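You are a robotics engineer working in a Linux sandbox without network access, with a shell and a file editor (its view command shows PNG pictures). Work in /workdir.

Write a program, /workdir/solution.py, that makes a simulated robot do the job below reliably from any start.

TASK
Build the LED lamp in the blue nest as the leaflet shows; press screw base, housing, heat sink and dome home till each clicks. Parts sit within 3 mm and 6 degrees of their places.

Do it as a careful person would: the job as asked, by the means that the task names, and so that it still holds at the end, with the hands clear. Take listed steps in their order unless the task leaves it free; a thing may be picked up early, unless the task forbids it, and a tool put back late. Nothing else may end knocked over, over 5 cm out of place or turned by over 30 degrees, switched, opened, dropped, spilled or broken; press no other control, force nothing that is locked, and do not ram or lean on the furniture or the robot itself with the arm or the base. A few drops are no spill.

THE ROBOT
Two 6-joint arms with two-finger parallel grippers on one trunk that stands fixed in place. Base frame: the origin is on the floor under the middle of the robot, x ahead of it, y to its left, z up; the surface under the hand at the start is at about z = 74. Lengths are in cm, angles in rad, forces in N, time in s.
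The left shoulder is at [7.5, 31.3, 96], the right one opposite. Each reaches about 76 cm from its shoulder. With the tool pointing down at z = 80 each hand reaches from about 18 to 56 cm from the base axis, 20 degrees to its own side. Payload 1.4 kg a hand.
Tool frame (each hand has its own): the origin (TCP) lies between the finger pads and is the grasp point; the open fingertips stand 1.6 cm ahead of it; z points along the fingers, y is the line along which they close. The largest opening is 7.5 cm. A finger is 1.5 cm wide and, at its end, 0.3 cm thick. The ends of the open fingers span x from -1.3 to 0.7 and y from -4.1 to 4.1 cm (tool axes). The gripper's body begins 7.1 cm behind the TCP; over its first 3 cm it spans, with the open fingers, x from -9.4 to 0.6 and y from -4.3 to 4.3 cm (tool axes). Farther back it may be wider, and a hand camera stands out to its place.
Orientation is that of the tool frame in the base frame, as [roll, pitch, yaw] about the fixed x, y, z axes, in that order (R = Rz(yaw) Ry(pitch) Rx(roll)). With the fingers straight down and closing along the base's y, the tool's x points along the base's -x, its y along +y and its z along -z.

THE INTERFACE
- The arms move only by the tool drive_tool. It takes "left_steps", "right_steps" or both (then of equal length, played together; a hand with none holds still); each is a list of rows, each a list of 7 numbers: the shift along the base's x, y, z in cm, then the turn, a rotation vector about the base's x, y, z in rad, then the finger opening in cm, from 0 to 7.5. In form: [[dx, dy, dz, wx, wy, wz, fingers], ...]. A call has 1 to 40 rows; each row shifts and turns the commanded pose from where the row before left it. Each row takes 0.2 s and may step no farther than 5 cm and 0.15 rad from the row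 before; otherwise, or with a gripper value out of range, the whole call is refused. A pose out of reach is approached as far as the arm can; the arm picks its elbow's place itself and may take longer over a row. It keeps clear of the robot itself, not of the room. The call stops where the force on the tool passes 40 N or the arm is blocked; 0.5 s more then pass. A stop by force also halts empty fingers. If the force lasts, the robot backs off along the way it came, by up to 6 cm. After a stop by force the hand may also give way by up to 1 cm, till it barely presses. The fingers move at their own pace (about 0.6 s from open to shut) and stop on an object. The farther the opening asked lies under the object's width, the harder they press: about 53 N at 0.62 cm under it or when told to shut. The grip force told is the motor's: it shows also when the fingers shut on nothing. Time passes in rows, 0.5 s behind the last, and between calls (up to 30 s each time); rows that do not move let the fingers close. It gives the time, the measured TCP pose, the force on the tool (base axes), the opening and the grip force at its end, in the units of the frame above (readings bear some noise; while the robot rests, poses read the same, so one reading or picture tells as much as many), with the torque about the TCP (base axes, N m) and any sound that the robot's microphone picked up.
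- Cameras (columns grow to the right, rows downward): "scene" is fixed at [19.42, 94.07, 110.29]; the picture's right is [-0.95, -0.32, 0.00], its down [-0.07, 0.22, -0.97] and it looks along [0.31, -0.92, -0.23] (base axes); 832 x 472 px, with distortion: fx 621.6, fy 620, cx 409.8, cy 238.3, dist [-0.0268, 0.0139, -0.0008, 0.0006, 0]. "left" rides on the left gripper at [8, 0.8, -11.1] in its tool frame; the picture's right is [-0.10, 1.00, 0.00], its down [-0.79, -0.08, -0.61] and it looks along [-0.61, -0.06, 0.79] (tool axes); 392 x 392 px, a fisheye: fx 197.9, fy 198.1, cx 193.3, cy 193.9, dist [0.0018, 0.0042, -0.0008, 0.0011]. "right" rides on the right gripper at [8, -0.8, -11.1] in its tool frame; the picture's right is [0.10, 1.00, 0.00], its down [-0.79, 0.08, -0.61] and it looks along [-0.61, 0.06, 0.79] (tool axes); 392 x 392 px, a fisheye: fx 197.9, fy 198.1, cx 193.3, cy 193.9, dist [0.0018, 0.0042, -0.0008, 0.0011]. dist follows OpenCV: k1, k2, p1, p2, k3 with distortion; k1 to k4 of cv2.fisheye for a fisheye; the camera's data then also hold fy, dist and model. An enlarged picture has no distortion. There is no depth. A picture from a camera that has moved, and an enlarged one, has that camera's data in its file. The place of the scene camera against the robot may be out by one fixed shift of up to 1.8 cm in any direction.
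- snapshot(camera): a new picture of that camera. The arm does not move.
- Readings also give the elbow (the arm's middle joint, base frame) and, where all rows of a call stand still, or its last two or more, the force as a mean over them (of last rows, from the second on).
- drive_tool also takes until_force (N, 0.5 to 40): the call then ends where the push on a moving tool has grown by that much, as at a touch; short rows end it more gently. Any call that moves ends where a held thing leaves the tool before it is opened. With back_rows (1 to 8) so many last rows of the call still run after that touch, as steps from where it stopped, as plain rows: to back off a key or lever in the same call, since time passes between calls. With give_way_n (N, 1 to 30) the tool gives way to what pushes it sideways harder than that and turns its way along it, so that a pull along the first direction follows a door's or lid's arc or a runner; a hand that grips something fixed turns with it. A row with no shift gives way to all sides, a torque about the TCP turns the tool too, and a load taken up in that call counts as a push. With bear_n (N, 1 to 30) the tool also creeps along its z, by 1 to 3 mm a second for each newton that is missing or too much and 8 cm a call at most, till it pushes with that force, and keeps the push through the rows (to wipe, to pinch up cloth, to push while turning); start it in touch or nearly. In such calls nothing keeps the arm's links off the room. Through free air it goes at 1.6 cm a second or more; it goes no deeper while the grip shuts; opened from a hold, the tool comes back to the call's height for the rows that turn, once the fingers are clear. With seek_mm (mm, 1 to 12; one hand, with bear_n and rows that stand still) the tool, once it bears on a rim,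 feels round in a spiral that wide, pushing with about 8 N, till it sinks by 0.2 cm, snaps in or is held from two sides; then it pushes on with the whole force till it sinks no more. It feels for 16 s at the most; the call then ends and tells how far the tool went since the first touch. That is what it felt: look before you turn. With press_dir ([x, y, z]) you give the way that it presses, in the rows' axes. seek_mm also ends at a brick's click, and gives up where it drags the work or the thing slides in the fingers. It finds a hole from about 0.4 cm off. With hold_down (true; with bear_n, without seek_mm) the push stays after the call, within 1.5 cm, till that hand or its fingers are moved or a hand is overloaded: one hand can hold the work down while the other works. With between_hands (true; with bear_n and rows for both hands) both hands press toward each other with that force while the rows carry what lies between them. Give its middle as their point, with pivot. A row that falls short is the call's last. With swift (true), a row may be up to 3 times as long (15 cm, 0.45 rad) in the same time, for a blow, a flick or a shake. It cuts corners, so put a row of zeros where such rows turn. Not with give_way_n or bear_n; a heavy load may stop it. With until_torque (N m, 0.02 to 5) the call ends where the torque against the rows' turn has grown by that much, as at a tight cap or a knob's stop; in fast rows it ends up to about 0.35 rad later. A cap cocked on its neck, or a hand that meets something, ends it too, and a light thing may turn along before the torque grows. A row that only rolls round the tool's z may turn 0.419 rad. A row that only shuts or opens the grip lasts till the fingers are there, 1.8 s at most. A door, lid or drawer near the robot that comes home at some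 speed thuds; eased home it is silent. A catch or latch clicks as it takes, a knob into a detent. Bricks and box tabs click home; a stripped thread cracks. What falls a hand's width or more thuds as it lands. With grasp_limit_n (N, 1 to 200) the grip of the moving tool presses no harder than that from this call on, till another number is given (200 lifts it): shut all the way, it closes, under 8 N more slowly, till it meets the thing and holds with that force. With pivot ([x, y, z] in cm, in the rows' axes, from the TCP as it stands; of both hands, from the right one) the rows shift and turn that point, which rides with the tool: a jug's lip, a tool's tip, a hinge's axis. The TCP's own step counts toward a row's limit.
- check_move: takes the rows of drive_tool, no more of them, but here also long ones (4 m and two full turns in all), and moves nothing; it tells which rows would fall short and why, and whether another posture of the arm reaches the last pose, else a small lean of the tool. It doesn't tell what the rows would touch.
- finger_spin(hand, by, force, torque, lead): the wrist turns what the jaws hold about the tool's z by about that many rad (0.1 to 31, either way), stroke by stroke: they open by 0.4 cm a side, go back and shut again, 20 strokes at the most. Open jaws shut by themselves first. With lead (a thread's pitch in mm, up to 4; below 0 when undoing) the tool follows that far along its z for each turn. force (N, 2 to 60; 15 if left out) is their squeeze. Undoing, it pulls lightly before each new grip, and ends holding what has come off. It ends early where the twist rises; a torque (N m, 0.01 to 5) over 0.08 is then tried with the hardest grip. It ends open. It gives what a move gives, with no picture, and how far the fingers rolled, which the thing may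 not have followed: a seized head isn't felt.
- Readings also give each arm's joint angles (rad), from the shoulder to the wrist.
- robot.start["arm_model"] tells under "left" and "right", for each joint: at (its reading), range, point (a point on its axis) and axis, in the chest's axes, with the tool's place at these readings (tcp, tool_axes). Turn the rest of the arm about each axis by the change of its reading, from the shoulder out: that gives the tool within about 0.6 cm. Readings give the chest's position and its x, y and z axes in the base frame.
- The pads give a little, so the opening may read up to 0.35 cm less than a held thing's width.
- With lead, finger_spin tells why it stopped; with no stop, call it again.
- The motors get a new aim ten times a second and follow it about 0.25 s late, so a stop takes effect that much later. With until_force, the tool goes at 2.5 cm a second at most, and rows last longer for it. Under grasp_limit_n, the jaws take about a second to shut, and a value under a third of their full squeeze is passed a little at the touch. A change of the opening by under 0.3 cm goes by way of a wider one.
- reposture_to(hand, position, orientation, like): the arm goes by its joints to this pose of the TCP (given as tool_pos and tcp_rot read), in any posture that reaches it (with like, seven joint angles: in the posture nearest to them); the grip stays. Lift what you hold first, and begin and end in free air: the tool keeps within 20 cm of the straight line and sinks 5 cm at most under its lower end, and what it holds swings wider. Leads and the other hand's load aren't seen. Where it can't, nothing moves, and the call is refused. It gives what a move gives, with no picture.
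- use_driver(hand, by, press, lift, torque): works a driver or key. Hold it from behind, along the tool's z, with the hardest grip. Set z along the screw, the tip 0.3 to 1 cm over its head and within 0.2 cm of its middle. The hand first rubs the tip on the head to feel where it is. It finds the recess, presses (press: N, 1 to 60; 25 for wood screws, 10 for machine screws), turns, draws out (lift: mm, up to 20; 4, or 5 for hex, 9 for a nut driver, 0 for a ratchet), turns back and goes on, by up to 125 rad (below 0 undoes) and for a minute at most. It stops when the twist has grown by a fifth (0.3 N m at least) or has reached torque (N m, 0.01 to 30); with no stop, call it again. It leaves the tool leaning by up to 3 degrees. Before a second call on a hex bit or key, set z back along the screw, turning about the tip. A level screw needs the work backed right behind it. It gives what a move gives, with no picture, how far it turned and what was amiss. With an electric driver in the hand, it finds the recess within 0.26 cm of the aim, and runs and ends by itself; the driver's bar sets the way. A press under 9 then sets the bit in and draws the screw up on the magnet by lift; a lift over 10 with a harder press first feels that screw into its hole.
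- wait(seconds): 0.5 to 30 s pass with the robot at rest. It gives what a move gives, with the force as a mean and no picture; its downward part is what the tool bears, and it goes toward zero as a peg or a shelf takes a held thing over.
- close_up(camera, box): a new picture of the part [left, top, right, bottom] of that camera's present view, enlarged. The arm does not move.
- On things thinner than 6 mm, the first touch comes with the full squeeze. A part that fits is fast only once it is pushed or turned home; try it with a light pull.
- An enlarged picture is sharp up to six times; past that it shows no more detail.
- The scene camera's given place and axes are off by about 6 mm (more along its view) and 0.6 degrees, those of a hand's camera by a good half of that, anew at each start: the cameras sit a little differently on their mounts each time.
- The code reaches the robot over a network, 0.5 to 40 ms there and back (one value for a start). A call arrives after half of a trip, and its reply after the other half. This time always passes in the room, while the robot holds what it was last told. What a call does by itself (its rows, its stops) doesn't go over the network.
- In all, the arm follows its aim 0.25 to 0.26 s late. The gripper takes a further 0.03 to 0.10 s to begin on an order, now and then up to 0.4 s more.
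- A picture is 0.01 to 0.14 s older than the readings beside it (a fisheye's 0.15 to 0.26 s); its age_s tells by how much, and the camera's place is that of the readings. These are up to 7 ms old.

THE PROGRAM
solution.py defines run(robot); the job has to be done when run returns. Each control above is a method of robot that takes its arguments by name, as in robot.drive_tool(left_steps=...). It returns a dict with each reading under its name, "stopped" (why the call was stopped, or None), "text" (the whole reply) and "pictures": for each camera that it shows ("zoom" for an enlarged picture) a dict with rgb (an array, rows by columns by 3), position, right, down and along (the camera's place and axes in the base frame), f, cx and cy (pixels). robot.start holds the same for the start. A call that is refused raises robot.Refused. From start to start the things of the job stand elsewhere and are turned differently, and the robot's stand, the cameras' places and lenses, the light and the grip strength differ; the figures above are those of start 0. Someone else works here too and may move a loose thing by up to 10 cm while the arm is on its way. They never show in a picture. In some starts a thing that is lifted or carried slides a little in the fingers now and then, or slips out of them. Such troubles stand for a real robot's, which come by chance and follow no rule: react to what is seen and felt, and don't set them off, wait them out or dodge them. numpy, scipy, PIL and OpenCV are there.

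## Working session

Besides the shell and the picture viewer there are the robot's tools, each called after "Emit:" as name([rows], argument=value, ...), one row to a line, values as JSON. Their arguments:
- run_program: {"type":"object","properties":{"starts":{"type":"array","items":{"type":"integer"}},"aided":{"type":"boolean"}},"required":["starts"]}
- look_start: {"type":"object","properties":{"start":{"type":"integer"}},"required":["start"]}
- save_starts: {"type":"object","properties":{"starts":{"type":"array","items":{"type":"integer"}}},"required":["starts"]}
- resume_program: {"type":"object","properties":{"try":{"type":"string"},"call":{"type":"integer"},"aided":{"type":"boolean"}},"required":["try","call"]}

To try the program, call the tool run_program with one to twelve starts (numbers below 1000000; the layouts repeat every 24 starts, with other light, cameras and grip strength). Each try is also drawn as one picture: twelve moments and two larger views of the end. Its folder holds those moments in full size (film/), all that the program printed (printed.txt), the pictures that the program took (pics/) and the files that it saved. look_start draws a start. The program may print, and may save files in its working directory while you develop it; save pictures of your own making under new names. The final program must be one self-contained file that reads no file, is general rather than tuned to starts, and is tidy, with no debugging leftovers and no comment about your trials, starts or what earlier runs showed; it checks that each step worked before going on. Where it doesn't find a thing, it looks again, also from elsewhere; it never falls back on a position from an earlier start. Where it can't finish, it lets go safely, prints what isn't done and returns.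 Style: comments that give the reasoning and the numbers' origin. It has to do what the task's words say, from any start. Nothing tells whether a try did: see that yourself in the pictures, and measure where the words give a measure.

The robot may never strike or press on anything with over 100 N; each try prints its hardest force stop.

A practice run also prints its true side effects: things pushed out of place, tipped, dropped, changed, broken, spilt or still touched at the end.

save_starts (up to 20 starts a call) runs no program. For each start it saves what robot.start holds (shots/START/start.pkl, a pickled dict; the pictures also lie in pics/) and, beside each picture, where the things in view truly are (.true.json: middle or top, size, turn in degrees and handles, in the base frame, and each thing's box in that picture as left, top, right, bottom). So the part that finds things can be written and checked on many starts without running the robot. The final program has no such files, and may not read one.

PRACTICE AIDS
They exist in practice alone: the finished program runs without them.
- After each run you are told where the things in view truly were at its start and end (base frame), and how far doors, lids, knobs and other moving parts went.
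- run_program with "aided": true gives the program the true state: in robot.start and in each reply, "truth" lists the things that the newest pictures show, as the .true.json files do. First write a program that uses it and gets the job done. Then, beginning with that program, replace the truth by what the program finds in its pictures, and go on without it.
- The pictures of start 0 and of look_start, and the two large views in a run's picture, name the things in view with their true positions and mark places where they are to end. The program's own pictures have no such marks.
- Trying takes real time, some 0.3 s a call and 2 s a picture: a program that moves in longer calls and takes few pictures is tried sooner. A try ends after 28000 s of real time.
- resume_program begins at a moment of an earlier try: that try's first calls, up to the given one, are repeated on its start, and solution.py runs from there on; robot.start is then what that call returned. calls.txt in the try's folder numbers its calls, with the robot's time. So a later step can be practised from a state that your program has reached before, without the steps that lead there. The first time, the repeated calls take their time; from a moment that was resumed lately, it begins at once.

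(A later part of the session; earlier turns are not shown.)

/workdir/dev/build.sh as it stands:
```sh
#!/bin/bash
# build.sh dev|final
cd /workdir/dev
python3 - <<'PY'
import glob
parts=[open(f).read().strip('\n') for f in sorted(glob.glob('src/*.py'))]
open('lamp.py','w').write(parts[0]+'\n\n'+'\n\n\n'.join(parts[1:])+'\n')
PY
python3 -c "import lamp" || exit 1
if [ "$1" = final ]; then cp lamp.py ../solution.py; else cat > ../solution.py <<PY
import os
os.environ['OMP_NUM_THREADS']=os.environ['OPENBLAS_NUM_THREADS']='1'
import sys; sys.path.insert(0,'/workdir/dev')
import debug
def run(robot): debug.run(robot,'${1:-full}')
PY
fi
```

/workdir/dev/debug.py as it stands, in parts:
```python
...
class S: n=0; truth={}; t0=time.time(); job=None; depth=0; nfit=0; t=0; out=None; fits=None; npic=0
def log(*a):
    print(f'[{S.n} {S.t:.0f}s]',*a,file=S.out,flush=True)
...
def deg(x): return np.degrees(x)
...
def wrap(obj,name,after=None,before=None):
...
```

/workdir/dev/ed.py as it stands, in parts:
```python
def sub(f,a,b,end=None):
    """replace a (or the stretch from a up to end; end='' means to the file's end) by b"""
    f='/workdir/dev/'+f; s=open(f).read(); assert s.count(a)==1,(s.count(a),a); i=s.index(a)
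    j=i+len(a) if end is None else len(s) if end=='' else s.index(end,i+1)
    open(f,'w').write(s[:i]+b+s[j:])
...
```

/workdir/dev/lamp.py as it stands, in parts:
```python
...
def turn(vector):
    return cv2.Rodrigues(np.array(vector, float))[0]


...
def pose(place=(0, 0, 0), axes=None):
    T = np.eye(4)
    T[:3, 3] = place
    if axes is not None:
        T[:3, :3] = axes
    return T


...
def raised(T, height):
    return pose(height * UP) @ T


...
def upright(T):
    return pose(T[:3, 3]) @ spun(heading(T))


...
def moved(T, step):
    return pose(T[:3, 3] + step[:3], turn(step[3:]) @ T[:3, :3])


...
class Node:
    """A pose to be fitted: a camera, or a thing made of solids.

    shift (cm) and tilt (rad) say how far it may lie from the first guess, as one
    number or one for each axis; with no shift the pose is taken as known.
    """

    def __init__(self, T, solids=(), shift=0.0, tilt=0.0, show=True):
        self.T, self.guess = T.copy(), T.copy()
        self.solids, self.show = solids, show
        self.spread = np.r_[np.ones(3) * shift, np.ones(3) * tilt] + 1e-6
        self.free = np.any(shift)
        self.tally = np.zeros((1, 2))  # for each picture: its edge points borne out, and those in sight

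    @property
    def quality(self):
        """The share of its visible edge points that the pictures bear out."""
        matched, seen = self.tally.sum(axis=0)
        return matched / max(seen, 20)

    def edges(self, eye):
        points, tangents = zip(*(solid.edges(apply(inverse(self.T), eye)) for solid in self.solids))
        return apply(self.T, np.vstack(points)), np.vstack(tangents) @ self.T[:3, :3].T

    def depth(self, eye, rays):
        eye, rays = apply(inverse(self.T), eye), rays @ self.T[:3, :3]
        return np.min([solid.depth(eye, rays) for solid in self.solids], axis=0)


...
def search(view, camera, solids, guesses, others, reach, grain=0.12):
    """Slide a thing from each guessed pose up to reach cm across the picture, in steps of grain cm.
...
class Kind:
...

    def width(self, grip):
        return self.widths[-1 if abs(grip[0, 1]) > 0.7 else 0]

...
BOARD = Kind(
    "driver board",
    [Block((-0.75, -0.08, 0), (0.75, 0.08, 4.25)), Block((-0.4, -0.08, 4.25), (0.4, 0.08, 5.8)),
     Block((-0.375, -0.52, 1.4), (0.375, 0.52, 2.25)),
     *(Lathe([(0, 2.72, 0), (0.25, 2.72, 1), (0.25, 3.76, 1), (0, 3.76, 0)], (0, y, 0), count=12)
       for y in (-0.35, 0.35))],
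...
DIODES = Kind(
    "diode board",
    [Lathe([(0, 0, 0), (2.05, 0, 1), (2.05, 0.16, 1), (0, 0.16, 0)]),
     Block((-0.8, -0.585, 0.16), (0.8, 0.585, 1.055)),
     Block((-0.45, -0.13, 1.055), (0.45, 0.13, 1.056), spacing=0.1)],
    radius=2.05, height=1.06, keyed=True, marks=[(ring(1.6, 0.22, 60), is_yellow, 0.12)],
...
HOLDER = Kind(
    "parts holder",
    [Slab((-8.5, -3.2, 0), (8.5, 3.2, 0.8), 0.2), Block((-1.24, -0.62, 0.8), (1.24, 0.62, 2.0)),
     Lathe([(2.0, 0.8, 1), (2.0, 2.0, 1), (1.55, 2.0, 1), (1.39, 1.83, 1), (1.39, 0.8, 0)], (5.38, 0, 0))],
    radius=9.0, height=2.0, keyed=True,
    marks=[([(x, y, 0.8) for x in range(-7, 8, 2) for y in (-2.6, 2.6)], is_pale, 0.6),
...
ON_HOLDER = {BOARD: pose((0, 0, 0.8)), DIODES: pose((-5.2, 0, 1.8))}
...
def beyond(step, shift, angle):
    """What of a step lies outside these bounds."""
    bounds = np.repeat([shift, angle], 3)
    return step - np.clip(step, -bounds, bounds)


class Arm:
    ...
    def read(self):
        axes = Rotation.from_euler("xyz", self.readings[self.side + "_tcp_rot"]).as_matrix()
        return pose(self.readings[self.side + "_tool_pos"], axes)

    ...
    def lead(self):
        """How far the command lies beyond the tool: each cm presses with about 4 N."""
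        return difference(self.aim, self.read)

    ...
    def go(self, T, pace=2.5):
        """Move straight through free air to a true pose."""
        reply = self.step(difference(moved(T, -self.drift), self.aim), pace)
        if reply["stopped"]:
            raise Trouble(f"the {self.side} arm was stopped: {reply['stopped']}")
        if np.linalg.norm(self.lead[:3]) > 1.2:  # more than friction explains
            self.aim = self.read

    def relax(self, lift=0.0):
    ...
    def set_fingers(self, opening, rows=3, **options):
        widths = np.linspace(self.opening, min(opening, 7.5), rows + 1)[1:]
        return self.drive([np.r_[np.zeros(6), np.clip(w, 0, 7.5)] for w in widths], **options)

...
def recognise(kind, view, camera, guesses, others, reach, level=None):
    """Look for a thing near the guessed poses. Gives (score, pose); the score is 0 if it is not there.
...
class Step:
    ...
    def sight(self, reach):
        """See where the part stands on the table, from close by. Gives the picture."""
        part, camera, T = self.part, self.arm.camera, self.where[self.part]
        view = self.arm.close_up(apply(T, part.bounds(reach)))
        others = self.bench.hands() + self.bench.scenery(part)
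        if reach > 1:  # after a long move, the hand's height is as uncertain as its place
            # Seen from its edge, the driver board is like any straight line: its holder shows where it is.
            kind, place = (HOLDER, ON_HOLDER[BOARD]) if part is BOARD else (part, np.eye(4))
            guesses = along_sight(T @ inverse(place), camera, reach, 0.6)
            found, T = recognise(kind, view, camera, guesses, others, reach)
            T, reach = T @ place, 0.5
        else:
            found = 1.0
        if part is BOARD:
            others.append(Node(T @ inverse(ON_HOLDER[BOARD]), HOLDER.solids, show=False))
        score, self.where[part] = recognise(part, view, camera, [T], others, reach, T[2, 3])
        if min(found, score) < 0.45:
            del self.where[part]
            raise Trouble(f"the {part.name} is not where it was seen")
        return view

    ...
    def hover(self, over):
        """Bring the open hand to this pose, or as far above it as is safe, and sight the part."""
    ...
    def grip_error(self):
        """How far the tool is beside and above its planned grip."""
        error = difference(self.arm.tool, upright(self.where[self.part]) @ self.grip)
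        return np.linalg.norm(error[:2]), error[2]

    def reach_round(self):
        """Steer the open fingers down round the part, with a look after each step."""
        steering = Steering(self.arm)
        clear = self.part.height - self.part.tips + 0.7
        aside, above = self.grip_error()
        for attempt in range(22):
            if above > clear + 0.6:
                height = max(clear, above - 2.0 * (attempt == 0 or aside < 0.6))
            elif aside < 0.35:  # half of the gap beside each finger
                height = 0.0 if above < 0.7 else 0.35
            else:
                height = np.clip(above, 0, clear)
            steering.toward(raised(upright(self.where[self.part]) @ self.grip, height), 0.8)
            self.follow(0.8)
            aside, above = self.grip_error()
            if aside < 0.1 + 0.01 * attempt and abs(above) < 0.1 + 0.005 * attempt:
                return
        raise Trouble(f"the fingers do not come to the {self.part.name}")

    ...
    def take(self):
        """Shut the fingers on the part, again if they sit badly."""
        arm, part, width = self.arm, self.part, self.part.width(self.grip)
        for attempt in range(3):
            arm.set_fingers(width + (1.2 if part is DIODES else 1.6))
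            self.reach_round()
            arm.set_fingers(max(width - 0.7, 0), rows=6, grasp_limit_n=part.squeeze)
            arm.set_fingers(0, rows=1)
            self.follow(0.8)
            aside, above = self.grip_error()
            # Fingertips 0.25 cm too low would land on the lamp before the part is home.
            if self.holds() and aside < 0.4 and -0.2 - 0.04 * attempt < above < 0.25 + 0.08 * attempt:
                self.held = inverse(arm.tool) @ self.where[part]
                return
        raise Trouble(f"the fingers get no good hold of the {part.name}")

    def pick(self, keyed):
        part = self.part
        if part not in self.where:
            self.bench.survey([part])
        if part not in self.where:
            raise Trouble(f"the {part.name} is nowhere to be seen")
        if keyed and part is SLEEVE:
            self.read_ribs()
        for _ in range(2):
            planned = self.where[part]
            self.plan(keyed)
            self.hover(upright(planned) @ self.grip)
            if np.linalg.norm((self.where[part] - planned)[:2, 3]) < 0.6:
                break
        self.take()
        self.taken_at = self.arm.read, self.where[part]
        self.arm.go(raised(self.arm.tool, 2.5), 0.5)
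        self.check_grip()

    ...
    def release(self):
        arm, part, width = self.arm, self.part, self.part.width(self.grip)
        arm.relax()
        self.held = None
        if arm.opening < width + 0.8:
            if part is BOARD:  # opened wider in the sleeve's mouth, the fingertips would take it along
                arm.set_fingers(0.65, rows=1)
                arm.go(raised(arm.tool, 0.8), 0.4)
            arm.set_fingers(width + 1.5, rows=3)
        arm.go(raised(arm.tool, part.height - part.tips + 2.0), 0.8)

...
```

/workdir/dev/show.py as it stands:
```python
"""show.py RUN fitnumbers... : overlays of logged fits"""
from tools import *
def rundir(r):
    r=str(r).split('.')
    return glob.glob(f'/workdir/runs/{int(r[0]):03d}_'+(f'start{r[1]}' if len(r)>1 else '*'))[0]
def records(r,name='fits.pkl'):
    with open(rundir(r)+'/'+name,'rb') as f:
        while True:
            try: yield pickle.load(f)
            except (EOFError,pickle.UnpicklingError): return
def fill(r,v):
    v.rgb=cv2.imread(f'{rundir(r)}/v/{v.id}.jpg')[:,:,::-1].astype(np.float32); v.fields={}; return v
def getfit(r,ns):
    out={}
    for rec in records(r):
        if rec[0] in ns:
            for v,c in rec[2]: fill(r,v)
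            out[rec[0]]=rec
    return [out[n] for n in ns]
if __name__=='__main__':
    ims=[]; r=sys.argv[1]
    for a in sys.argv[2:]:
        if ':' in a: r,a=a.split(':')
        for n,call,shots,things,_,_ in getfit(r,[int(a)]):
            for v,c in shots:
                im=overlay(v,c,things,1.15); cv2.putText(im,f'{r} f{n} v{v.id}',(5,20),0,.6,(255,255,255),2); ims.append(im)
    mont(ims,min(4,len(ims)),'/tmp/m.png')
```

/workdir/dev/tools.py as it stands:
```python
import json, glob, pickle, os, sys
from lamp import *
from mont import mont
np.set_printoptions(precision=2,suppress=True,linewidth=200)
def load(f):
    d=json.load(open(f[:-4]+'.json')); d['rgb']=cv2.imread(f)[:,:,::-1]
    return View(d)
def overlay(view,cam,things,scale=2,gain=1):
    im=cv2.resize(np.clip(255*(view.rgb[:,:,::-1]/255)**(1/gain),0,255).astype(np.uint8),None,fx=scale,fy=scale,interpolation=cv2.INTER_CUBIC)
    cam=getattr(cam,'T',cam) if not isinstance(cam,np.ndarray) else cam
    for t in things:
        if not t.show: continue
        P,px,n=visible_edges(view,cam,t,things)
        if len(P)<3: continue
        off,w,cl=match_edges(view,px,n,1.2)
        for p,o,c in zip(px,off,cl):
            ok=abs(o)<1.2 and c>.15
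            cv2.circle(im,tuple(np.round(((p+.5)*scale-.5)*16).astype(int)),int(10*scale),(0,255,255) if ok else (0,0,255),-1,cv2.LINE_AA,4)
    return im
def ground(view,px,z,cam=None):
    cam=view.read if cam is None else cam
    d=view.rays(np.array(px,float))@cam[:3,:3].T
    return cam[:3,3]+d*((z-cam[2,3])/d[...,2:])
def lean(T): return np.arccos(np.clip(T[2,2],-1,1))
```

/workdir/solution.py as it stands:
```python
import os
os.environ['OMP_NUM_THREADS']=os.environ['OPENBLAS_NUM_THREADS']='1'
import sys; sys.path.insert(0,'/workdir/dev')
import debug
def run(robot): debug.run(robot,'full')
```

```bash
cd /workdir/dev && cat seg.sh last.sh; ./seg.sh 26 24 "PICKED driver board" 50 | cut -c1-170
```

```text
#!/bin/bash
# seg.sh run start from-pattern n [width]
f=/workdir/runs/$(printf %03d $1)_start$2/log.txt
echo "== start $2"; grep -m1 -A$4 -E "$3" $f | sed -E 's/ [0-9]+s\]/]/; s/\[ /[/g; s/ +/ /g; s/,//g; s/\.0\b//g; s/([^0-9])0\./\1./g' | cut -c1-${5:-200}
#!/bin/bash
# last.sh run start n : the n log lines before the first trouble
f=/workdir/runs/$(printf %03d $1)_start$2/log.txt
echo "== start $2"; awk '/Traceback/{exit} {print} /TROUBLE/{exit}' $f | tail -${3:-4} | sed -E 's/ [0-9]+s\]/]/; s/\[ /[/g; s/ +/ /g; s/,//g; s/\.0\b//g' | cut -c1-${4:-230}
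== start 24
[243] PICKED driver board .04 42.2
[249] sight_nest right True [.53 -.40 -.36] [-2.86 -.23 -4.43] f139 .90
[250] sight_nest left True [-1.21 .31 .02] [-.76 -1.18 -.37] f141 .94
[252] NOMATCH .8 .62 f142 106/184 177/183 423/504 409/461
[254] meas [-2.48 .88] h4.87 rot [5.4 -3.3 1.6] lead [-.09 .07 .24] F [7 2 -0] held [3.48 .10 5.58] o.04 L.1 f143 114/184 147/155 434/510 410/464 TRUE [49.4 6.6] z83.6 ti
[256] sight_nest left False [-1.15 .30 .03] [-.67 -.95 -.39] f146 .14
[258] NOMATCH 0 .62 f147 161/194 21/97 79/499 374/451
[260] meas [.04 -.52] h5.26 rot [2.3 .6 -3.5] lead [-.63 -.07 -.67] F [-12 -3 -2] held [3.46 -.01 5.56] o.04 L.4 f148 164/193 116/121 424/514 407/465 TRUE [51.2 4.4] z84.
[263] NOMATCH 0 .62 f149 167/188 49/136 75/486 368/448
[265] NOMATCH 1 .55 f150 161/193 100/146 100/509 408/463
[266] sight_nest left True [-.91 .03 .75] [-1.39 -.70 -.72] f151 .80
[267] sight_nest right True [.54 -.39 -.45] [-2.96 -.27 -4.47] f152 .91
[269] meas [1.59 -.45] h7.52 rot [-2.7 4.3 -1.7] lead [-.74 -.00 -.82] F [-10 -2 -2] held [3.42 -.02 5.45] o.04 L.2 f153 144/173 48/54 437/527 411/468 TRUE [52.1 4] z86.2
[272] NOMATCH 0 .62 f154 163/191 60/88 127/497 396/448
[274] meas [-.22 -.48] h6.29 rot [1.5 -3 -1.1] lead [-.66 .05 -.92] F [-3 0 -0] held [3.46 -.02 5.55] o.04 L0 f155 161/192 114/118 408/518 406/462 TRUE [50.7 4.5] z85 til
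[277] meas [-.31 -.35] h4.73 rot [1.3 -.7 -0] lead [-.45 .18 -.32] F [11 3 1] held [3.49 -.01 5.54] o.04 L.1 f156 152/189 162/177 374/470 371/423 TRUE [50.6 4.7] z83.6 ti
[280] meas [-.04 -.13] h4.73 rot [.4 -.1 .2] lead [-.41 .28 -.26] F [1 1 -1] held [3.51 -.02 5.52] o.04 L.1 f157 152/188 164/177 390/476 393/443 TRUE [50.9 4.9] z83.6 til
[283] meas [.09 -.02] h4.69 rot [.1 0 .1] lead [-.46 .25 -.46] F [1 1 -1] held [3.51 -.03 5.51] o.04 L.1 f158 157/196 163/177 393/479 392/445 TRUE [51.1 4.9] z83.5 tilt0 
[286] meas [-.00 -.00] h4.59 rot [-.2 -.1 .6] lead [-.48 .21 -.39] F [6 3 2] held [3.49 .00 5.52] o.04 L.1 f159 157/192 151/179 397/480 373/422 TRUE [51 4.9] z83.4 tilt0 
[289] meas [.02 .02] h4.25 rot [-1.7 .3 .1] lead [-.63 -.07 -1.06] F [0 1 1] held [3.52 .00 5.48] o.04 L.5 f160 160/191 161/182 398/486 371/422 TRUE [51.1 4.9] z83.1 tilt
[292] meas [.03 -.00] h4.26 rot [-.3 .6 -.2] lead [-.67 -.06 -1.37] F [-11 -3 -1] held [3.50 -.00 5.50] o.04 L.9 f161 155/188 160/180 388/482 343/422 TRUE [51.1 4.8] z83.
[295] meas [.33 -.16] h5.22 rot [.3 -.3 -.9] lead [-.47 .05 -.58] F [3 1 0] held [3.48 -.02 5.55] o.04 L0 f162 168/192 133/149 374/487 396/452 TRUE [51.3 4.6] z84 tilt0 y
[298] meas [-.00 -.16] h4.88 rot [.1 -.2 -.1] lead [-.45 .20 -.33] F [12 2 0] held [3.48 -.01 5.55] o.04 L.1 f163 160/188 152/171 375/476 391/447 TRUE [50.9 4.8] z83.7 ti
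[301] meas [-.04 -.06] h4.78 rot [.2 -.3 -.2] lead [-.40 .24 -.42] F [2 1 0] held [3.51 -.02 5.52] o.04 L0 f164 155/189 150/174 385/476 394/447 TRUE [50.9 4.9] z83.6 tilt
[304] meas [-.01 -.05] h4.52 rot [-.5 0 .5] lead [-.36 .43 -.39] F [-9 -2 -2] held [3.51 -.00 5.50] o.04 L0 f165 151/182 160/180 391/484 362/417 TRUE [50.9 4.9] z83.4 til
[307] meas [.14 -.01] h4.50 rot [-.6 0 .6] lead [-.51 .17 -.96] F [-3 -1 -0] held [3.49 .01 5.52] o.04 L.1 f166 155/187 147/180 388/476 371/418 TRUE [51.1 4.9] z83.3 tilt
[310] meas [.07 .03] h4.42 rot [-.1 -.3 .1] lead [-.61 .22 -.95] F [1 0 0] held [3.50 -.01 5.52] o.04 L.1 f167 159/191 150/179 405/482 366/420 TRUE [51.1 4.9] z83.2 tilt0
[313] meas [.05 .04] h4.35 rot [-.4 -.3 -.2] lead [-.59 -.01 -.63] F [1 1 0] held [3.51 .00 5.49] o.04 L0 f168 165/192 151/181 401/484 367/419 TRUE [51 4.9] z83.2 tilt1 y
[316] meas [.00 -.01] h4.26 rot [-.8 .9 -.4] lead [-.76 .01 -1.44] F [-4 -0 0] held [3.51 .01 5.50] o.04 L1 f169 151/187 162/179 392/482 334/418 TRUE [51 4.8] z83.1 tilt1
[319] meas [.37 -.18] h5.22 rot [-.5 -.2 -1] lead [-.48 .09 -.54] F [4 2 -0] held [3.48 -.02 5.53] o.04 L0 f170 166/190 128/146 395/486 397/448 TRUE [51.2 4.6] z84 tilt1 
[322] meas [-.08 -.25] h4.94 rot [.2 -.3 -.5] lead [-.43 .29 -.27] F [3 1 0] held [3.49 -.02 5.54] o.04 L.1 f171 153/189 133/153 381/474 399/448 TRUE [50.8 4.7] z83.8 til
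[325] meas [-.01 -.11] h5.00 rot [-.2 -.1 -.4] lead [-.42 .35 -.42] F [-1 -0 0] held [3.51 -.03 5.51] o.04 L.1 f172 162/196 135/152 383/476 398/448 TRUE [50.9 4.8] z83.8 
[328] meas [.02 -.06] h4.96 rot [-.2 -.1 -.4] lead [-.41 .38 -.58] F [-1 -1 0] held [3.51 -.03 5.51] o.04 L.1 f173 163/199 137/152 386/477 402/448 TRUE [51 4.9] z83.8 til
[331] meas [.06 -.06] h4.56 rot [-.9 .1 .1] lead [-.36 .37 -.44] F [1 -0 -1] held [3.50 -.01 5.51] o.04 L.1 f174 149/189 143/177 392/479 375/421 TRUE [51 4.9] z83.4 tilt1
[334] meas [.15 .07] h4.72 rot [-.3 -.3 .3] lead [-.52 .31 -1.05] F [-4 -2 -1] held [3.51 -.02 5.51] o.04 L.1 f175 153/190 152/174 396/478 395/448 TRUE [51.1 4.9] z83.6 t
[337] meas [.07 -.12] h4.62 rot [-.6 -.1 -0] lead [-.51 .13 -.29] F [-1 -0 0] held [3.51 -.00 5.49] o.04 L0 f176 159/193 165/176 390/479 375/425 TRUE [51 4.8] z83.5 tilt1
[340] meas [-.14 -.11] h4.76 rot [.2 -.5 -0] lead [-.48 .24 -1.02] F [-3 -1 -1] held [3.51 -.01 5.53] o.04 L.1 f177 153/188 154/174 382/475 393/445 TRUE [50.8 4.9] z83.6 
[343] meas [-.05 .11] h4.69 rot [.1 -.5 .4] lead [-.49 .21 -1.10] F [-1 -0 1] held [3.51 -.01 5.52] o.04 L.1 f178 160/192 161/174 390/479 384/437 TRUE [51 5.1] z83.5 tilt
[346] meas [-.10 .06] h4.40 rot [.3 -.6 .3] lead [-.50 .04 -.93] F [10 4 2] held [3.51 .01 5.50] o.04 L0 f179 161/196 150/180 398/483 367/418 TRUE [50.9 5] z83.2 tilt1 ya
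[349] meas [-.07 -.08] h3.91 rot [1 -.5 .4] lead [-.41 .07 -.64] F [2 1 0] held [3.51 -.01 5.50] o.04 L.5 f180 137/171 149/165 370/482 364/419 TRUE [50.9 4.9] z82.8 tilt1
[352] meas [-.03 -.07] h3.30 rot [-.1 -.4 .6] lead [-.40 .27 -.55] F [-2 -1 -0] held [3.51 .02 5.52] o.04 L.3 f181 124/155 138/158 380/467 365/420 TRUE [50.9 4.9] z82.2 t
[355] meas [.03 .14] h2.47 rot [-1.6 -.6 -0] lead [-.55 .39 -.97] F [8 3 1] held [3.53 .02 5.48] o.04 L.9 f182 128/143 117/126 338/486 314/418 TRUE [51.1 5.1] z81.3 tilt1
[358] meas [.02 -.03] h1.85 rot [.8 -.1 -0] lead [-.53 .21 -.92] F [-4 -1 -0] held [3.52 .02 5.48] o.04 L.1 f183 93/112 88/98 364/467 354/422 TRUE [51 4.9] z80.7 tilt1 ya
[361] meas [-.11 .02] h1.13 rot [.2 0 -.5] lead [-.40 .16 -.28] F [0 -0 -1] held [3.52 .02 5.47] o.04 L.1 f184 73/81 60/69 356/453 358/417 TRUE [50.9 5] z80 tilt0 yaw91
[364] meas [.12 -.11] h.88 rot [-.1 1.4 -.5] lead [-.46 .04 -.57] F [2 1 0] held [3.50 .00 5.47] o.04 L.4 f185 68/78 60/63 367/460 330/412 TRUE [51.1 4.8] z79.7 tilt0 yaw
[367] meas [.02 -.16] h.22 rot [.7 .3 .3] lead [-.47 .16 -.83] F [2 1 -0] held [3.48 .04 5.49] o.04 L.7 f186 32/41 31/32 378/475 339/427 TRUE [50.9 4.8] z79.1 tilt1 yaw92
[370] meas [-.09 .17] h.13 rot [-.2 .1 0] lead [-.39 .37 -.29] F [-8 -3 -2] held [3.69 .08 5.36] o.04 L.1 f187 20/24 20/30 377/453 374/433 TRUE [50.9 4.9] z79 tilt1 yaw92
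[370] RELEASE driver board
[377] sight_nest left True [-.62 -.09 .58] [-1.62 -.77 -.59] f188 .81
[379] meas [.04 -.07] h-.04 rot [.1 -.6 1.8] lead [-.44 .01 -.47] F [3 1 0] held [7.44 -1.21 8.98] o7.49 L0 f189 59/72 55/55 389/493 382/431 TRUE [51 4.8] z78.8 tilt0 yaw
[379] INSPECT driver board True off[-.07 -.01 -.04] rot[.09 -.57 1.85] [.10 .01 4.77] lean[.55 .08] yaw-178.1 TRUE [51 4.8] z78.8 tilt0 yaw93
```

```bash
cd /workdir/dev && grep -h PLAN ../runs/026_start24/log.txt | cut -c1-100; ./seg.sh 26 24 "PICKED heat sink" 75 | grep -v -E "NOMATCH|sight_nest" | sed -E 's/ f[0-9]+ .*TRUE/ T/; s/ yaw.*//' | cut -c1-170
```

```text
[16 10s] PLAN screw base left yaw -29 tilt 27 endyaw -29
[62 58s] PLAN driver sleeve left yaw -26 tilt 27 endyaw -29
[109 108s] PLAN lamp housing left yaw -22 tilt 27 endyaw -29
[174 161s] PLAN driver sleeve left yaw -18 tilt 27 endyaw -29
[182 171s] PLAN driver sleeve left yaw -56 tilt 27 endyaw -3
[226 214s] PLAN driver board left yaw 67 tilt 39 endyaw -94
[379 329s] PLAN heat sink right yaw 40 tilt 27 endyaw 38
[609 481s] PLAN diode board left yaw -24 tilt 27 endyaw -4
[663 538s] PLAN diffuser dome right yaw 21 tilt 27 endyaw 38
== start 24
[410] PICKED heat sink 5.3 36.8
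[418] meas [-1.30 -.35] h5.16 rot [-1.5 -.3 0] lead [.72 .37 -.27] F [-5 -1 -2] held [.52 -.02 2.35] o5.30 L.3 T [50.3 3.8] z86.5 tilt1
[424] meas [-.26 -.48] h3.94 rot [-.6 -.2 0] lead [.82 .41 .05] F [5 -0 0] held [.52 -.03 2.34] o5.30 L.4 T [51.1 4.4] z85.4 tilt0
[427] meas [-.41 -.32] h2.45 rot [-.8 -.3 0] lead [1.02 .50 .46] F [0 -0 -0] held [.52 -.02 2.35] o5.30 L.4 T [50.9 4.4] z83.9 tilt1
[430] meas [-.36 -.35] h1.80 rot [-.3 -.2 0] lead [.91 .50 .35] F [2 0 0] held [.52 -.02 2.35] o5.30 L.4 T [51 4.5] z83.3 tilt0
[433] meas [-.37 -.32] h1.23 rot [-.2 -0 0] lead [.82 .56 .23] F [13 0 0] held [.50 -.02 2.35] o5.30 L.4 T [50.9 4.5] z82.7 tilt0
[436] meas [-1.04 -.40] h1.55 rot [-.7 -1.1 0] lead [.97 .33 .49] F [6 -0 -0] held [.52 -.02 2.35] o5.30 L.7 T [50.5 3.9] z83 tilt1
[439] meas [-1.41 -.60] h1.94 rot [-2.3 -3 .1] lead [.76 .31 .46] F [14 0 0] held [.53 -.02 2.33] o5.30 L2.7 T [50.1 3.3] z83.3 tilt1
[442] meas [-.46 -.61] h2.38 rot [2.7 .5 0] lead [1.00 .63 .63] F [-6 1 -2] held [.52 -.02 2.36] o5.30 L1.4 T [51.1 4] z83.7 tilt3
[445] meas [.06 -.16] h3.26 rot [1.1 1.4 0] lead [.72 .39 -.28] F [-14 1 -2] held [.50 -.02 2.37] o5.30 L1.4 T [51.2 4.7] z84.6 tilt3
[448] meas [-.21 -.08] h2.26 rot [-.4 .4 -0] lead [.73 .47 -.30] F [-3 -0 0] held [.52 -.01 2.35] o5.30 L1.5 T [51 4.6] z83.6 tilt2
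[451] meas [-.25 -.10] h2.00 rot [-.5 .2 -0] lead [.71 .46 -.26] F [7 0 -0] held [.51 -.02 2.37] o5.30 L1.4 T [50.9 4.5] z83.4 tilt2
[454] meas [-.19 -.11] h1.98 rot [-.5 .2 -0] lead [.76 .43 -.19] F [-5 -0 -1] held [.52 -.02 2.35] o5.30 L1.4 T [51 4.6] z83.4 tilt2
[457] meas [-.12 -.14] h2.07 rot [-.2 .2 -0] lead [.70 .48 -.48] F [0 -0 0] held [.52 -.02 2.34] o5.30 L1.4 T [51.1 4.6] z83.5 tilt2
[460] meas [-.32 -.04] h1.35 rot [-.6 .1 -0] lead [.86 .47 -.01] F [-7 1 -1] held [.51 -.01 2.35] o5.30 L1.4 T [50.8 4.6] z82.7 tilt2
[463] meas [-.24 -.18] h1.17 rot [2.2 1.9 0] lead [.47 .39 -.83] F [4 0 1] held [.51 -.02 2.35] o5.30 L2.4 T [51.2 4.8] z82.6 tilt1
[472] meas [.11 -.08] h1.14 rot [1.1 2.4 0] lead [.16 .26 -1.20] F [-8 -0 -1] held [.51 -.03 2.37] o5.30 L2.1 T [51.3 5.3] z82.5 tilt1
[472] RELEASE heat sink
[481] meas [-.04 -.02] h.13 rot [.4 -.3 -0] lead [.67 .29 -.22] F [-2 0 -2] held [1.40 -.15 6.37] o7.42 L.4 T [51 4.9] z81.8 tilt0
[481] INSPECT heat sink False off[.05 -.02 .13] rot[.40 -.25 -.00] [.08 .00 7.71] lean[.00 -.12]
[485] meas [-.05 -.02] h.13 rot [.3 -.3 -0] lead [.65 .38 -.76] F [-3 -1 0] held [1.66 .52 4.57] o6.98 L.3 T [51 4.9] z81.8 tilt0
[488] meas [-.05 -.02] h.13 rot [.4 -.3 -0] lead [.68 .40 -.49] F [-1 -0 2] held [1.30 .07 3.93] o6.98 L.3 T [51 4.9] z81.8 tilt0
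[491] meas [-.04 -.01] h.13 rot [.4 -.1 -0] lead [.53 .34 -.67] F [4 -0 2] held [.84 .11 2.74] o6.98 L.3 T [51 4.9] z81.8 tilt0
[494] meas [-.02 -.00] h.13 rot [.4 .2 0] lead [.69 .55 -.37] F [9 0 1] held [.36 .01 2.15] o6.98 L.3 T [51 4.9] z81.8 tilt0
[497] meas [-.02 -.00] h.13 rot [.4 .2 0] lead [.83 .45 .48] F [-2 -1 -1] held [.32 .01 2.18] o6.98 L.3 T [51 4.9] z81.8 tilt0
[500] meas [-.02 -.00] h.12 rot [.4 .2 0] lead [.72 .40 .18] F [14 1 0] held [.28 .04 1.99] o6.98 L.4 T [51 4.9] z81.8 tilt0
[503] meas [-.04 -.01] h.12 rot [.4 -0 -0] lead [.64 .38 -.11] F [-4 -0 -0] held [.67 .10 2.52] o6.98 L.3 T [51 4.9] z81.8 tilt0
[506] meas [-.03 -.01] h.12 rot [.4 -0 -0] lead [.63 .53 -.31] F [-3 -0 -0] held [.73 .12 2.54] o6.98 L.4 T [51 4.9] z81.8 tilt0
[509] meas [-.03 -.01] h.13 rot [.4 .1 0] lead [.70 .48 -.20] F [2 -1 0] held [.47 .10 2.40] o6.98 L.3 T [51 4.9] z81.8 tilt0
[512] meas [-.03 -.01] h.12 rot [.4 0 -0] lead [.70 .54 -.25] F [-8 -0 -1] held [.59 .11 2.50] o6.98 L.3 T [51 4.9] z81.8 tilt0
[515] meas [-.03 -.01] h.13 rot [.4 0 -0] lead [.60 .53 -.36] F [3 0 -0] held [.55 .13 2.41] o6.98 L.3 T [51 4.9] z81.8 tilt0
[518] meas [-.03 -.01] h.13 rot [.4 .1 0] lead [.59 .55 -.51] F [4 -0 0] held [.56 -.06 2.42] o6.98 L.3 T [51 4.9] z81.8 tilt0
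[518] ROUND heat sink [.16 .05]
[522] meas [.03 .04] h.12 rot [.4 .3 0] lead [.66 .47 -.20] F [3 -0 1] held [.34 -.01 2.22] o5.27 L0 T [51 5.1] z81.7 tilt0
[526] meas [.02 .03] h.13 rot [.4 .1 0] lead [.60 .51 -.40] F [-14 1 -1] held [.66 .14 2.56] o6.97 L.2 T [51 5.1] z81.8 tilt0
[529] meas [.03 .04] h.13 rot [.4 .2 0] lead [.58 .37 -.58] F [-1 1 1] held [.65 .15 2.56] o6.97 L.2 T [51 5.1] z81.8 tilt0
[532] meas [.04 .04] h.13 rot [.4 .3 0] lead [.61 .39 -.54] F [5 -2 2] held [.63 .16 2.39] o6.97 L.2 T [51 5.1] z81.8 tilt0
[535] meas [.03 .04] h.13 rot [.4 .3 0] lead [.60 .46 -.59] F [4 0 1] held [.57 .10 2.31] o6.97 L.2 T [51 5.1] z81.8 tilt0
[538] meas [.03 .04] h.13 rot [.4 .3 0] lead [.56 .42 -.45] F [7 0 0] held [.42 .08 2.21] o6.97 L.2 T [51 5.1] z81.8 tilt0
[541] meas [.03 .04] h.13 rot [.4 .3 0] lead [.63 .38 -.23] F [-4 -0 -1] held [.46 .08 2.26] o6.97 L.2 T [51 5.1] z81.8 tilt0
[544] meas [.03 .04] h.13 rot [.4 .3 0] lead [.58 .47 -.49] F [0 0 1] held [.51 .10 2.21] o6.97 L.2 T [51 5.1] z81.8 tilt0
[547] meas [.03 .04] h.13 rot [.4 .3 0] lead [.66 .44 .12] F [3 0 -1] held [.50 .10 2.19] o6.97 L.2 T [51 5.1] z81.8 tilt0
[550] meas [.03 .04] h.13 rot [.4 .3 0] lead [.79 .47 .24] F [4 0 0] held [.49 .03 2.34] o6.97 L.2 T [51 5.1] z81.8 tilt0
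[553] meas [.03 .03] h.13 rot [.4 .2 0] lead [.62 .43 -.46] F [-5 1 -0] held [.68 -.03 2.62] o6.97 L.2 T [51 5.1] z81.8 tilt0
[556] meas [.03 .04] h.13 rot [.4 .2 0] lead [.61 .45 -.53] F [-5 -0 -0] held [.58 .16 2.48] o6.97 L.2 T [51 5.1] z81.8 tilt0
[559] meas [.02 .03] h.13 rot [.4 .2 0] lead [.60 .38 -.49] F [-14 -1 -1] held [.70 .16 2.38] o6.97 L.2 T [51 5.1] z81.8 tilt0
[559] ROUND heat sink [.17 .08]
[563] meas [-.01 .05] h.21 rot [.9 .3 0] lead [.71 .45 -.08] F [0 0 0] held [.27 .03 1.97] o5.27 L1.7 T [51.1 4.9] z81.7 tilt1
[567] meas [.02 -.01] h.13 rot [.6 .3 0] lead [.72 .37 .04] F [-13 0 -1] held [.49 .13 2.43] o6.97 L.3 T [51 5] z81.8 tilt0
[570] meas [.01 -.01] h.13 rot [.5 .2 0] lead [.62 .39 -.18] F [9 0 2] held [.55 .11 2.27] o6.97 L.2 T [51 5] z81.8 tilt0
[573] meas [.01 -.01] h.13 rot [.4 .2 0] lead [.64 .53 -.06] F [-1 -0 0] held [.46 .10 2.22] o6.97 L.2 T [51 5] z81.8 tilt0
[576] meas [.02 -.01] h.13 rot [.5 .3 0] lead [.79 .39 .26] F [3 0 -0] held [.28 .02 2.22] o6.97 L.2 T [51 5] z81.8 tilt0
[579] meas [.01 -.01] h.12 rot [.4 .1 0] lead [.67 .42 -.35] F [-3 1 0] held [.64 .06 2.53] o6.97 L.2 T [51 5] z81.8 tilt0
[582] meas [.01 -.01] h.13 rot [.5 .1 0] lead [.65 .40 -.36] F [-13 1 -0] held [.69 .13 2.44] o6.97 L.3 T [51 5] z81.8 tilt0
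[585] meas [.01 -.01] h.12 rot [.4 .1 0] lead [.63 .50 -.47] F [-2 -0 1] held [.66 .11 2.42] o6.97 L.2 T [51 5] z81.8 tilt0
[585] ROUND heat sink [.14 .10]
[589] meas [-.03 -.04] h.18 rot [.3 .2 0] lead [.60 .45 -.33] F [-2 0 0] held [.65 .02 2.24] o5.24 L.6 T [51.1 4.9] z81.8 tilt1
[589] TOOK heat sink [.02 -.07] 5.24
[593] meas [.02 -.05] h.10 rot [.5 .2 0] lead [.41 .38 -.57] F [-2 0 2] held [.66 .01 2.22] o5.24 L.5 T [51.1 5] z81.6 tilt1
[596] meas [.02 -.04] h.11 rot [.4 .2 0] lead [.40 .47 -.92] F [-5 1 1] held [.66 .02 2.21] o5.24 L.5 T [51.1 5] z81.6 tilt1
[599] meas [.04 -.04] h.10 rot [.5 .3 0] lead [.38 .46 -1.15] F [-4 -1 2] held [.66 .02 2.21] o5.24 L.5 T [51.1 5] z81.6 tilt1
[600] REPLY drive_tool None ['heard: snap'] ['heard']
[602] meas [.00 -.01] h.00 rot [.2 .1 0] lead [.35 .55 -1.32] F [-9 -1 1] held [.67 .02 2.20] o5.24 L.5 T [51.1 5] z81.5 tilt1
[602] RELEASE heat sink
```

```bash
cd /workdir/dev && cat > leads.py <<'E'
import sys,glob,re,numpy as np
np.set_printoptions(precision=2,suppress=True,floatmode='fixed')
def vec(s): return np.array([float(x) for x in re.findall(r'-?\d+\.?\d*',s)])
E={'screw base':1,'lamp housing':.8,'driver sleeve':1.2,'driver board':4.4,'heat sink':1.7,'diode board':1.1,'diffuser dome':.6}
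for d in sorted(glob.glob(f'/workdir/runs/{int(sys.argv[1]):03d}_*')):
    L={'left':[],'right':[]};on=False
    for l in open(d+'/log.txt'):
        m=re.search(r'PLAN (\w+ \w+) (\w+)',l)
        if m: p,a=m[1],m[2]
        if 'PICKED' in l: on=True
        if 'RELEASE' in l: on=False
        if '] meas' in l and on and float(re.search(r' h(-?[\d.]+)',l)[1])>E[p]+.1: L[a].append(vec(re.search(r'lead \[(.*?)\]',l)[1]))
    print(d[-2:],*[f'{a[0]} {np.mean(v,0)} {np.std(v,0)}' for a,v in L.items() if v])
E
python3 leads.py 26; python3 - <<'E'
import pickle
s=pickle.load(open('/workdir/runs/026_start24/start.pkl','rb'))
print([k for k in s]); print(s['left_tool_pos'],s['right_tool_pos'],s['arm_model']['right']['tcp'])
for n in (35,49,52,53,54): 
    s=pickle.load(open(f'/workdir/runs/026_start{n}/start.pkl','rb')); print(s['left_tool_pos'],s['left_tcp_rot'],s['right_tool_pos'],s['right_tcp_rot'])
E
```

```text
24 l [-0.24  0.11 -0.30] [0.28 0.17 0.37] r [ 0.74  0.45 -0.12] [0.13 0.09 0.39]
35 l [ 0.17 -0.05 -0.26] [0.10 0.16 0.13] r [-0.04  0.03 -0.21] [0.11 0.10 0.24]
49 l [ 0.09  0.02 -0.12] [0.12 0.16 0.25] r [-0.06  0.00 -0.22] [0.13 0.19 0.20]
50
52 l [-0.06 -0.09 -0.09] [0.08 0.38 0.28] r [ 0.15 -0.20  0.02] [0.12 0.21 0.35]
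53 l [ 0.02  0.32 -0.18] [0.09 0.22 0.24] r [0.06 0.02 0.03] [0.08 0.15 0.39]
54 l [-0.07 -0.04 -0.19] [0.08 0.15 0.24] r [-0.06 -0.00 -0.21] [0.09 0.16 0.29]
55 l [ 0.01  0.02 -0.06] [0.08 0.13 0.23] r [ 0.02  0.02 -0.18] [0.08 0.15 0.16]
56 l [-0.08  0.10 -0.23] [0.09 0.13 0.19] r [ 0.03  0.13 -0.17] [0.10 0.09 0.29]
57
58 l [-0.07 -0.08 -0.08] [0.09 0.08 0.31] r [ 0.05  0.12 -0.18] [0.10 0.11 0.25]
59 l [ 0.09 -0.20 -0.09] [0.06 0.13 0.13] r [-0.04  0.01 -0.22] [0.08 0.09 0.22]
['stopped', 'text', 't', 'left_tool_pos', 'left_tcp_rot', 'left_contact_force', 'left_ft_torque', 'left_opening', 'left_finger_force', 'left_joint angles', 'left_elbow', 'right_tool_pos', 'right_tcp_rot', 'right_contact_force', 'right_ft_torque', 'right_opening', 'right_finger_force', 'right_joint angles', 'right_elbow', 'chest position', 'chest axes', 'truth', 'pictures', 'arm_model']
[23.33, 49.33, 98.8] [26.84, -5.33, 96.71] [26.85, -5.33, 0.71]
[26.91, 4.38, 100.74] [-3.127, 0.001, 3.138] [36.33, -27.67, 96.69] [3.136, 0.003, 3.14]
[26.63, 6.02, 99.64] [-3.129, 0.002, 3.138] [30.15, -24.98, 96.75] [3.14, -0.021, 3.14]
[31.23, 24.13, 100.6] [-3.13, 0.003, -3.142] [29.28, -41.21, 96.41] [-3.126, -0.008, -3.142]
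[23.26, 49.49, 100.99] [3.121, 0.001, -3.136] [31.9, -9.92, 96.73] [3.135, 0.005, -3.14]
[32.12, 23.14, 96.67] [3.142, 0.003, -3.14] [28.34, -43.23, 99.86] [-3.136, 0.007, 3.14]
```

```bash
cd /workdir/dev && cat ed.py && python3 - <<'E'
from ed import *
sub(A,'''        if np.linalg.norm(self.lead[:3]) > 1.2:  # more than friction explains
            self.aim = self.read
''','''        # The robot may shorten a command unasked. Friction explains a lead of only this much.
        self.aim = moved(self.aim, -beyond(self.lead, 0.4, 0.03))
''')
sub(J,'''        if part is BOARD:
            others.append(Node(T @ inverse(ON_HOLDER[BOARD]), HOLDER.solids, show=False))
        score, self.where[part] = recognise(part, view, camera, [T], others, reach, T[2, 3])
''','''        guesses = [T]
        if part is BOARD:  # the camera's lean of some degrees would mix up its many upright edges
            guesses = [upright(T) @ pose(axes=turn((lean, 0, 0))) for lean in np.linspace(-0.09, 0.09, 5)]
            others.append(Node(T @ inverse(ON_HOLDER[BOARD]), HOLDER.solids, show=False))
        score, self.where[part] = max(
            (recognise(part, view, camera, [guess], others, reach, T[2, 3]) for guess in guesses),
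            key=lambda result: result[0])
''')
sub(J,'''            arm.set_fingers(width + (1.2 if part is DIODES else 1.6))
''','''            # Fingers that are already beside the part must not close in on it from one side.
            lopsided = abs((inverse(arm.tool) @ self.where[part])[1, 3]) * (self.grip_error()[1] < part.clear)
            arm.set_fingers(width + (1.2 if part is DIODES else 1.6) + 2 * lopsided)
''')
sub(J,'''        clear = self.part.height - self.part.tips + 0.7
''','''        clear = self.part.clear + 0.4
''')
sub(J,'''self.hover(upright(planned) @ self.grip)''','''self.hover(raised(upright(planned) @ self.grip, part.clear + 1.2))''')
sub(J,'''part.height - part.tips + 2.0''','''part.clear + 1.7''')
sub(S,'''    def width(self, grip):''','''    @property
    def clear(self):
        """How far the fingers must rise from their grip to pass over it."""
        return self.height - self.tips + 0.3

    def width(self, grip):''')
E
python3 - <<'E'
s=open('/workdir/dev/debug.py').read()
s=s.replace("    J=Bench\n","""    J=Bench
    def bgo(a,*x): S.go=True
    def astep(r,a,*x):
        if getattr(S,'go',0): S.go=False; log('go',a.side,a.lead[:3],deg(a.lead[3:]),a.read[:3,3])
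    wrap(Arm,'go',None,bgo); wrap(Arm,'step',astep)
""")
open('/workdir/dev/debug.py','w').write(s)
E
./build.sh full; ./seg.sh 26 52 "PICKED driver sleeve" 36 | sed -E 's/ lead.* L/ L/' | cut -c1-170
```

```text
def sub(f,a,b,end=None):
    """replace a (or the stretch from a up to end; end='' means to the file's end) by b"""
    f='/workdir/dev/'+f; s=open(f).read(); assert s.count(a)==1,(s.count(a),a); i=s.index(a)
    j=i+len(a) if end is None else len(s) if end=='' else s.index(end,i+1)
    open(f,'w').write(s[:i]+b+s[j:])
V,S,A,F,B,J=('src/'+n+'.py' for n in ('1_vision','2_shapes','3_arm','4_find','5_bench','6_job'))
== start 52
[214] PICKED driver sleeve 1.92 24.6
[219] sight_nest left True [.16 -.18 -.41] [-2.69 4.54 -1.13] f123 .93
[220] sight_nest right True [.40 -2.66 -.60] [-4.02 3.18 -3.52] f124 .80
[222] meas [.57 -.90] h4.99 rot [2.2 1.7 -.9] L.6 f125 104/133 30/36 370/432 307/330 TRUE [51.9 9.6] z83.8 tilt4 yaw-87
[224] sight_nest right True [.28 -2.69 -.85] [-2.90 2.01 -3.00] f126 .76
[226] meas [-.13 .25] h3.56 rot [.7 1 .5] L.4 f127 106/133 48/54 339/384 265/285 TRUE [50.7 10] z82.4 tilt1 yaw-86
[229] NOMATCH 0 .62 f128 98/118 32/39 96/348 258/293
[231] meas [-.35 .22] h1.62 rot [-1.1 -.4 .4] L.2 f129 96/111 26/30 350/388 294/307 TRUE [50.7 9.9] z80.6 tilt1 yaw-85
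[234] meas [.00 .08] h1.70 rot [.1 -.1 .2] L.2 f130 95/119 35/37 332/351 276/293 TRUE [50.9 10.1] z80.6 tilt0 yaw-86
[237] meas [-.10 .02] h1.24 rot [-.4 -.4 .1] L.3 f131 84/103 23/25 315/330 285/301 TRUE [50.9 10] z80.2 tilt0 yaw-86
[240] meas [.16 -.06] h1.26 rot [.6 .4 .1] L.2 f132 86/109 29/29 324/348 281/297 TRUE [51.1 10.1] z80.2 tilt1 yaw-86
[243] meas [.23 -.03] h1.68 rot [.2 .9 .5] L.2 f133 89/118 32/32 327/349 274/295 TRUE [51.2 10.1] z80.6 tilt1 yaw-86
[246] meas [.13 -.06] h1.77 rot [.7 -.2 .4] L.2 f134 96/124 32/32 333/353 274/294 TRUE [51.1 10.1] z80.7 tilt1 yaw-86
[249] NOMATCH 0 .62 f135 84/101 15/23 204/317 161/306
[251] NOMATCH 1 .55 f136 86/105 25/26 147/351 147/309
[252] sight_nest left True [.18 -.22 -.48] [-2.72 4.57 -1.12] f137 .94
[253] sight_nest right True [.39 -2.63 -.54] [-2.82 1.98 -2.91] f138 .84
[255] NOMATCH 1.5 .5 f139 83/108 24/29 221/390 144/326
[257] meas [-.19 -.03] h1.40 rot [-.3 -.5 .8] L.5 f140 85/109 27/28 189/352 136/296 TRUE [50.9 9.9] z80.1 tilt1 yaw-86
[260] NOMATCH 0 .62 f141 73/122 26/33 62/345 93/292
[262] meas [-.09 .02] h.85 rot [.5 -.4 -.1] L1 f142 92/103 23/31 283/382 207/290 TRUE [51 9.9] z79.8 tilt0 yaw-86
[265] NOMATCH 0 .62 f143 84/97 22/23 284/322 173/299
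[267] meas [-.11 .00] h.80 rot [1.9 .8 -.5] L2.2 f144 85/99 20/21 304/344 264/305 TRUE [51.1 10] z79.8 tilt0 yaw-86
[270] NOMATCH 0 .62 f145 80/98 13/21 140/319 149/302
[272] meas [.03 -.06] h.25 rot [1.8 .2 -.5] L1.4 f146 84/95 17/18 210/362 200/304 TRUE [51.3 10] z79.5 tilt1 yaw-87
[275] meas [.04 -.06] h.06 rot [2.7 1 -.3] L3.2 f147 79/90 13/14 190/300 201/306 TRUE [51.3 10.1] z79.3 tilt0 yaw-86
[275] RELEASE driver sleeve
[280] sight_nest right True [-.49 -3.21 -.70] [-3.85 3.04 -2.90] f150 .22
[282] NOMATCH .4 .62 f151 92/132 29/120 219/345 283/303
[284] meas [-.04 -.00] h.03 rot [-.2 -.1 -.3] L.5 f152 88/130 105/116 324/380 293/311 TRUE [51 10] z78.9 tilt0 yaw-87
[284] INSPECT driver sleeve True off[.03 -.02 .03] rot[-.20 -.05 -.26] [.02 .03 4.94] lean[-.22 .63] yaw179.7 TRUE [51 10] z78.9 tilt0 yaw-87
[284] PLAN driver board left yaw 76 tilt 27 endyaw -94
[289] sight dribo:.50/74.4 [45.62 31.97 74.40] lean[.90 .56] yaw-107.7 tool [47.21 30.89 81.24] TRUE [45.6 32.3] z74.8 tilt0 yaw-101 f158
[292] TROUBLE the driver board is not where it was seen
[294] RELEASE driver board
[300] find_nest left True [.07 .03 -.17] [-1.79 3.80 -.08] [50.95 8.43 74.00] lean[.00 .00] yaw-93.7 f160 .81
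[301] identify [36.50 -13.75] .88 heat sink [36.87 -14.22 74.26] TRUE [38.6 -13.6] z74 tilt0 yaw59 f163 heasi:.88/74.3 diobo:.00/75.8 difdo:.00/74.4
```

```bash
cd /workdir/dev && export OMP_NUM_THREADS=1; python3 show.py 26.52 135 140 146 147
```

```text
(no output)
```

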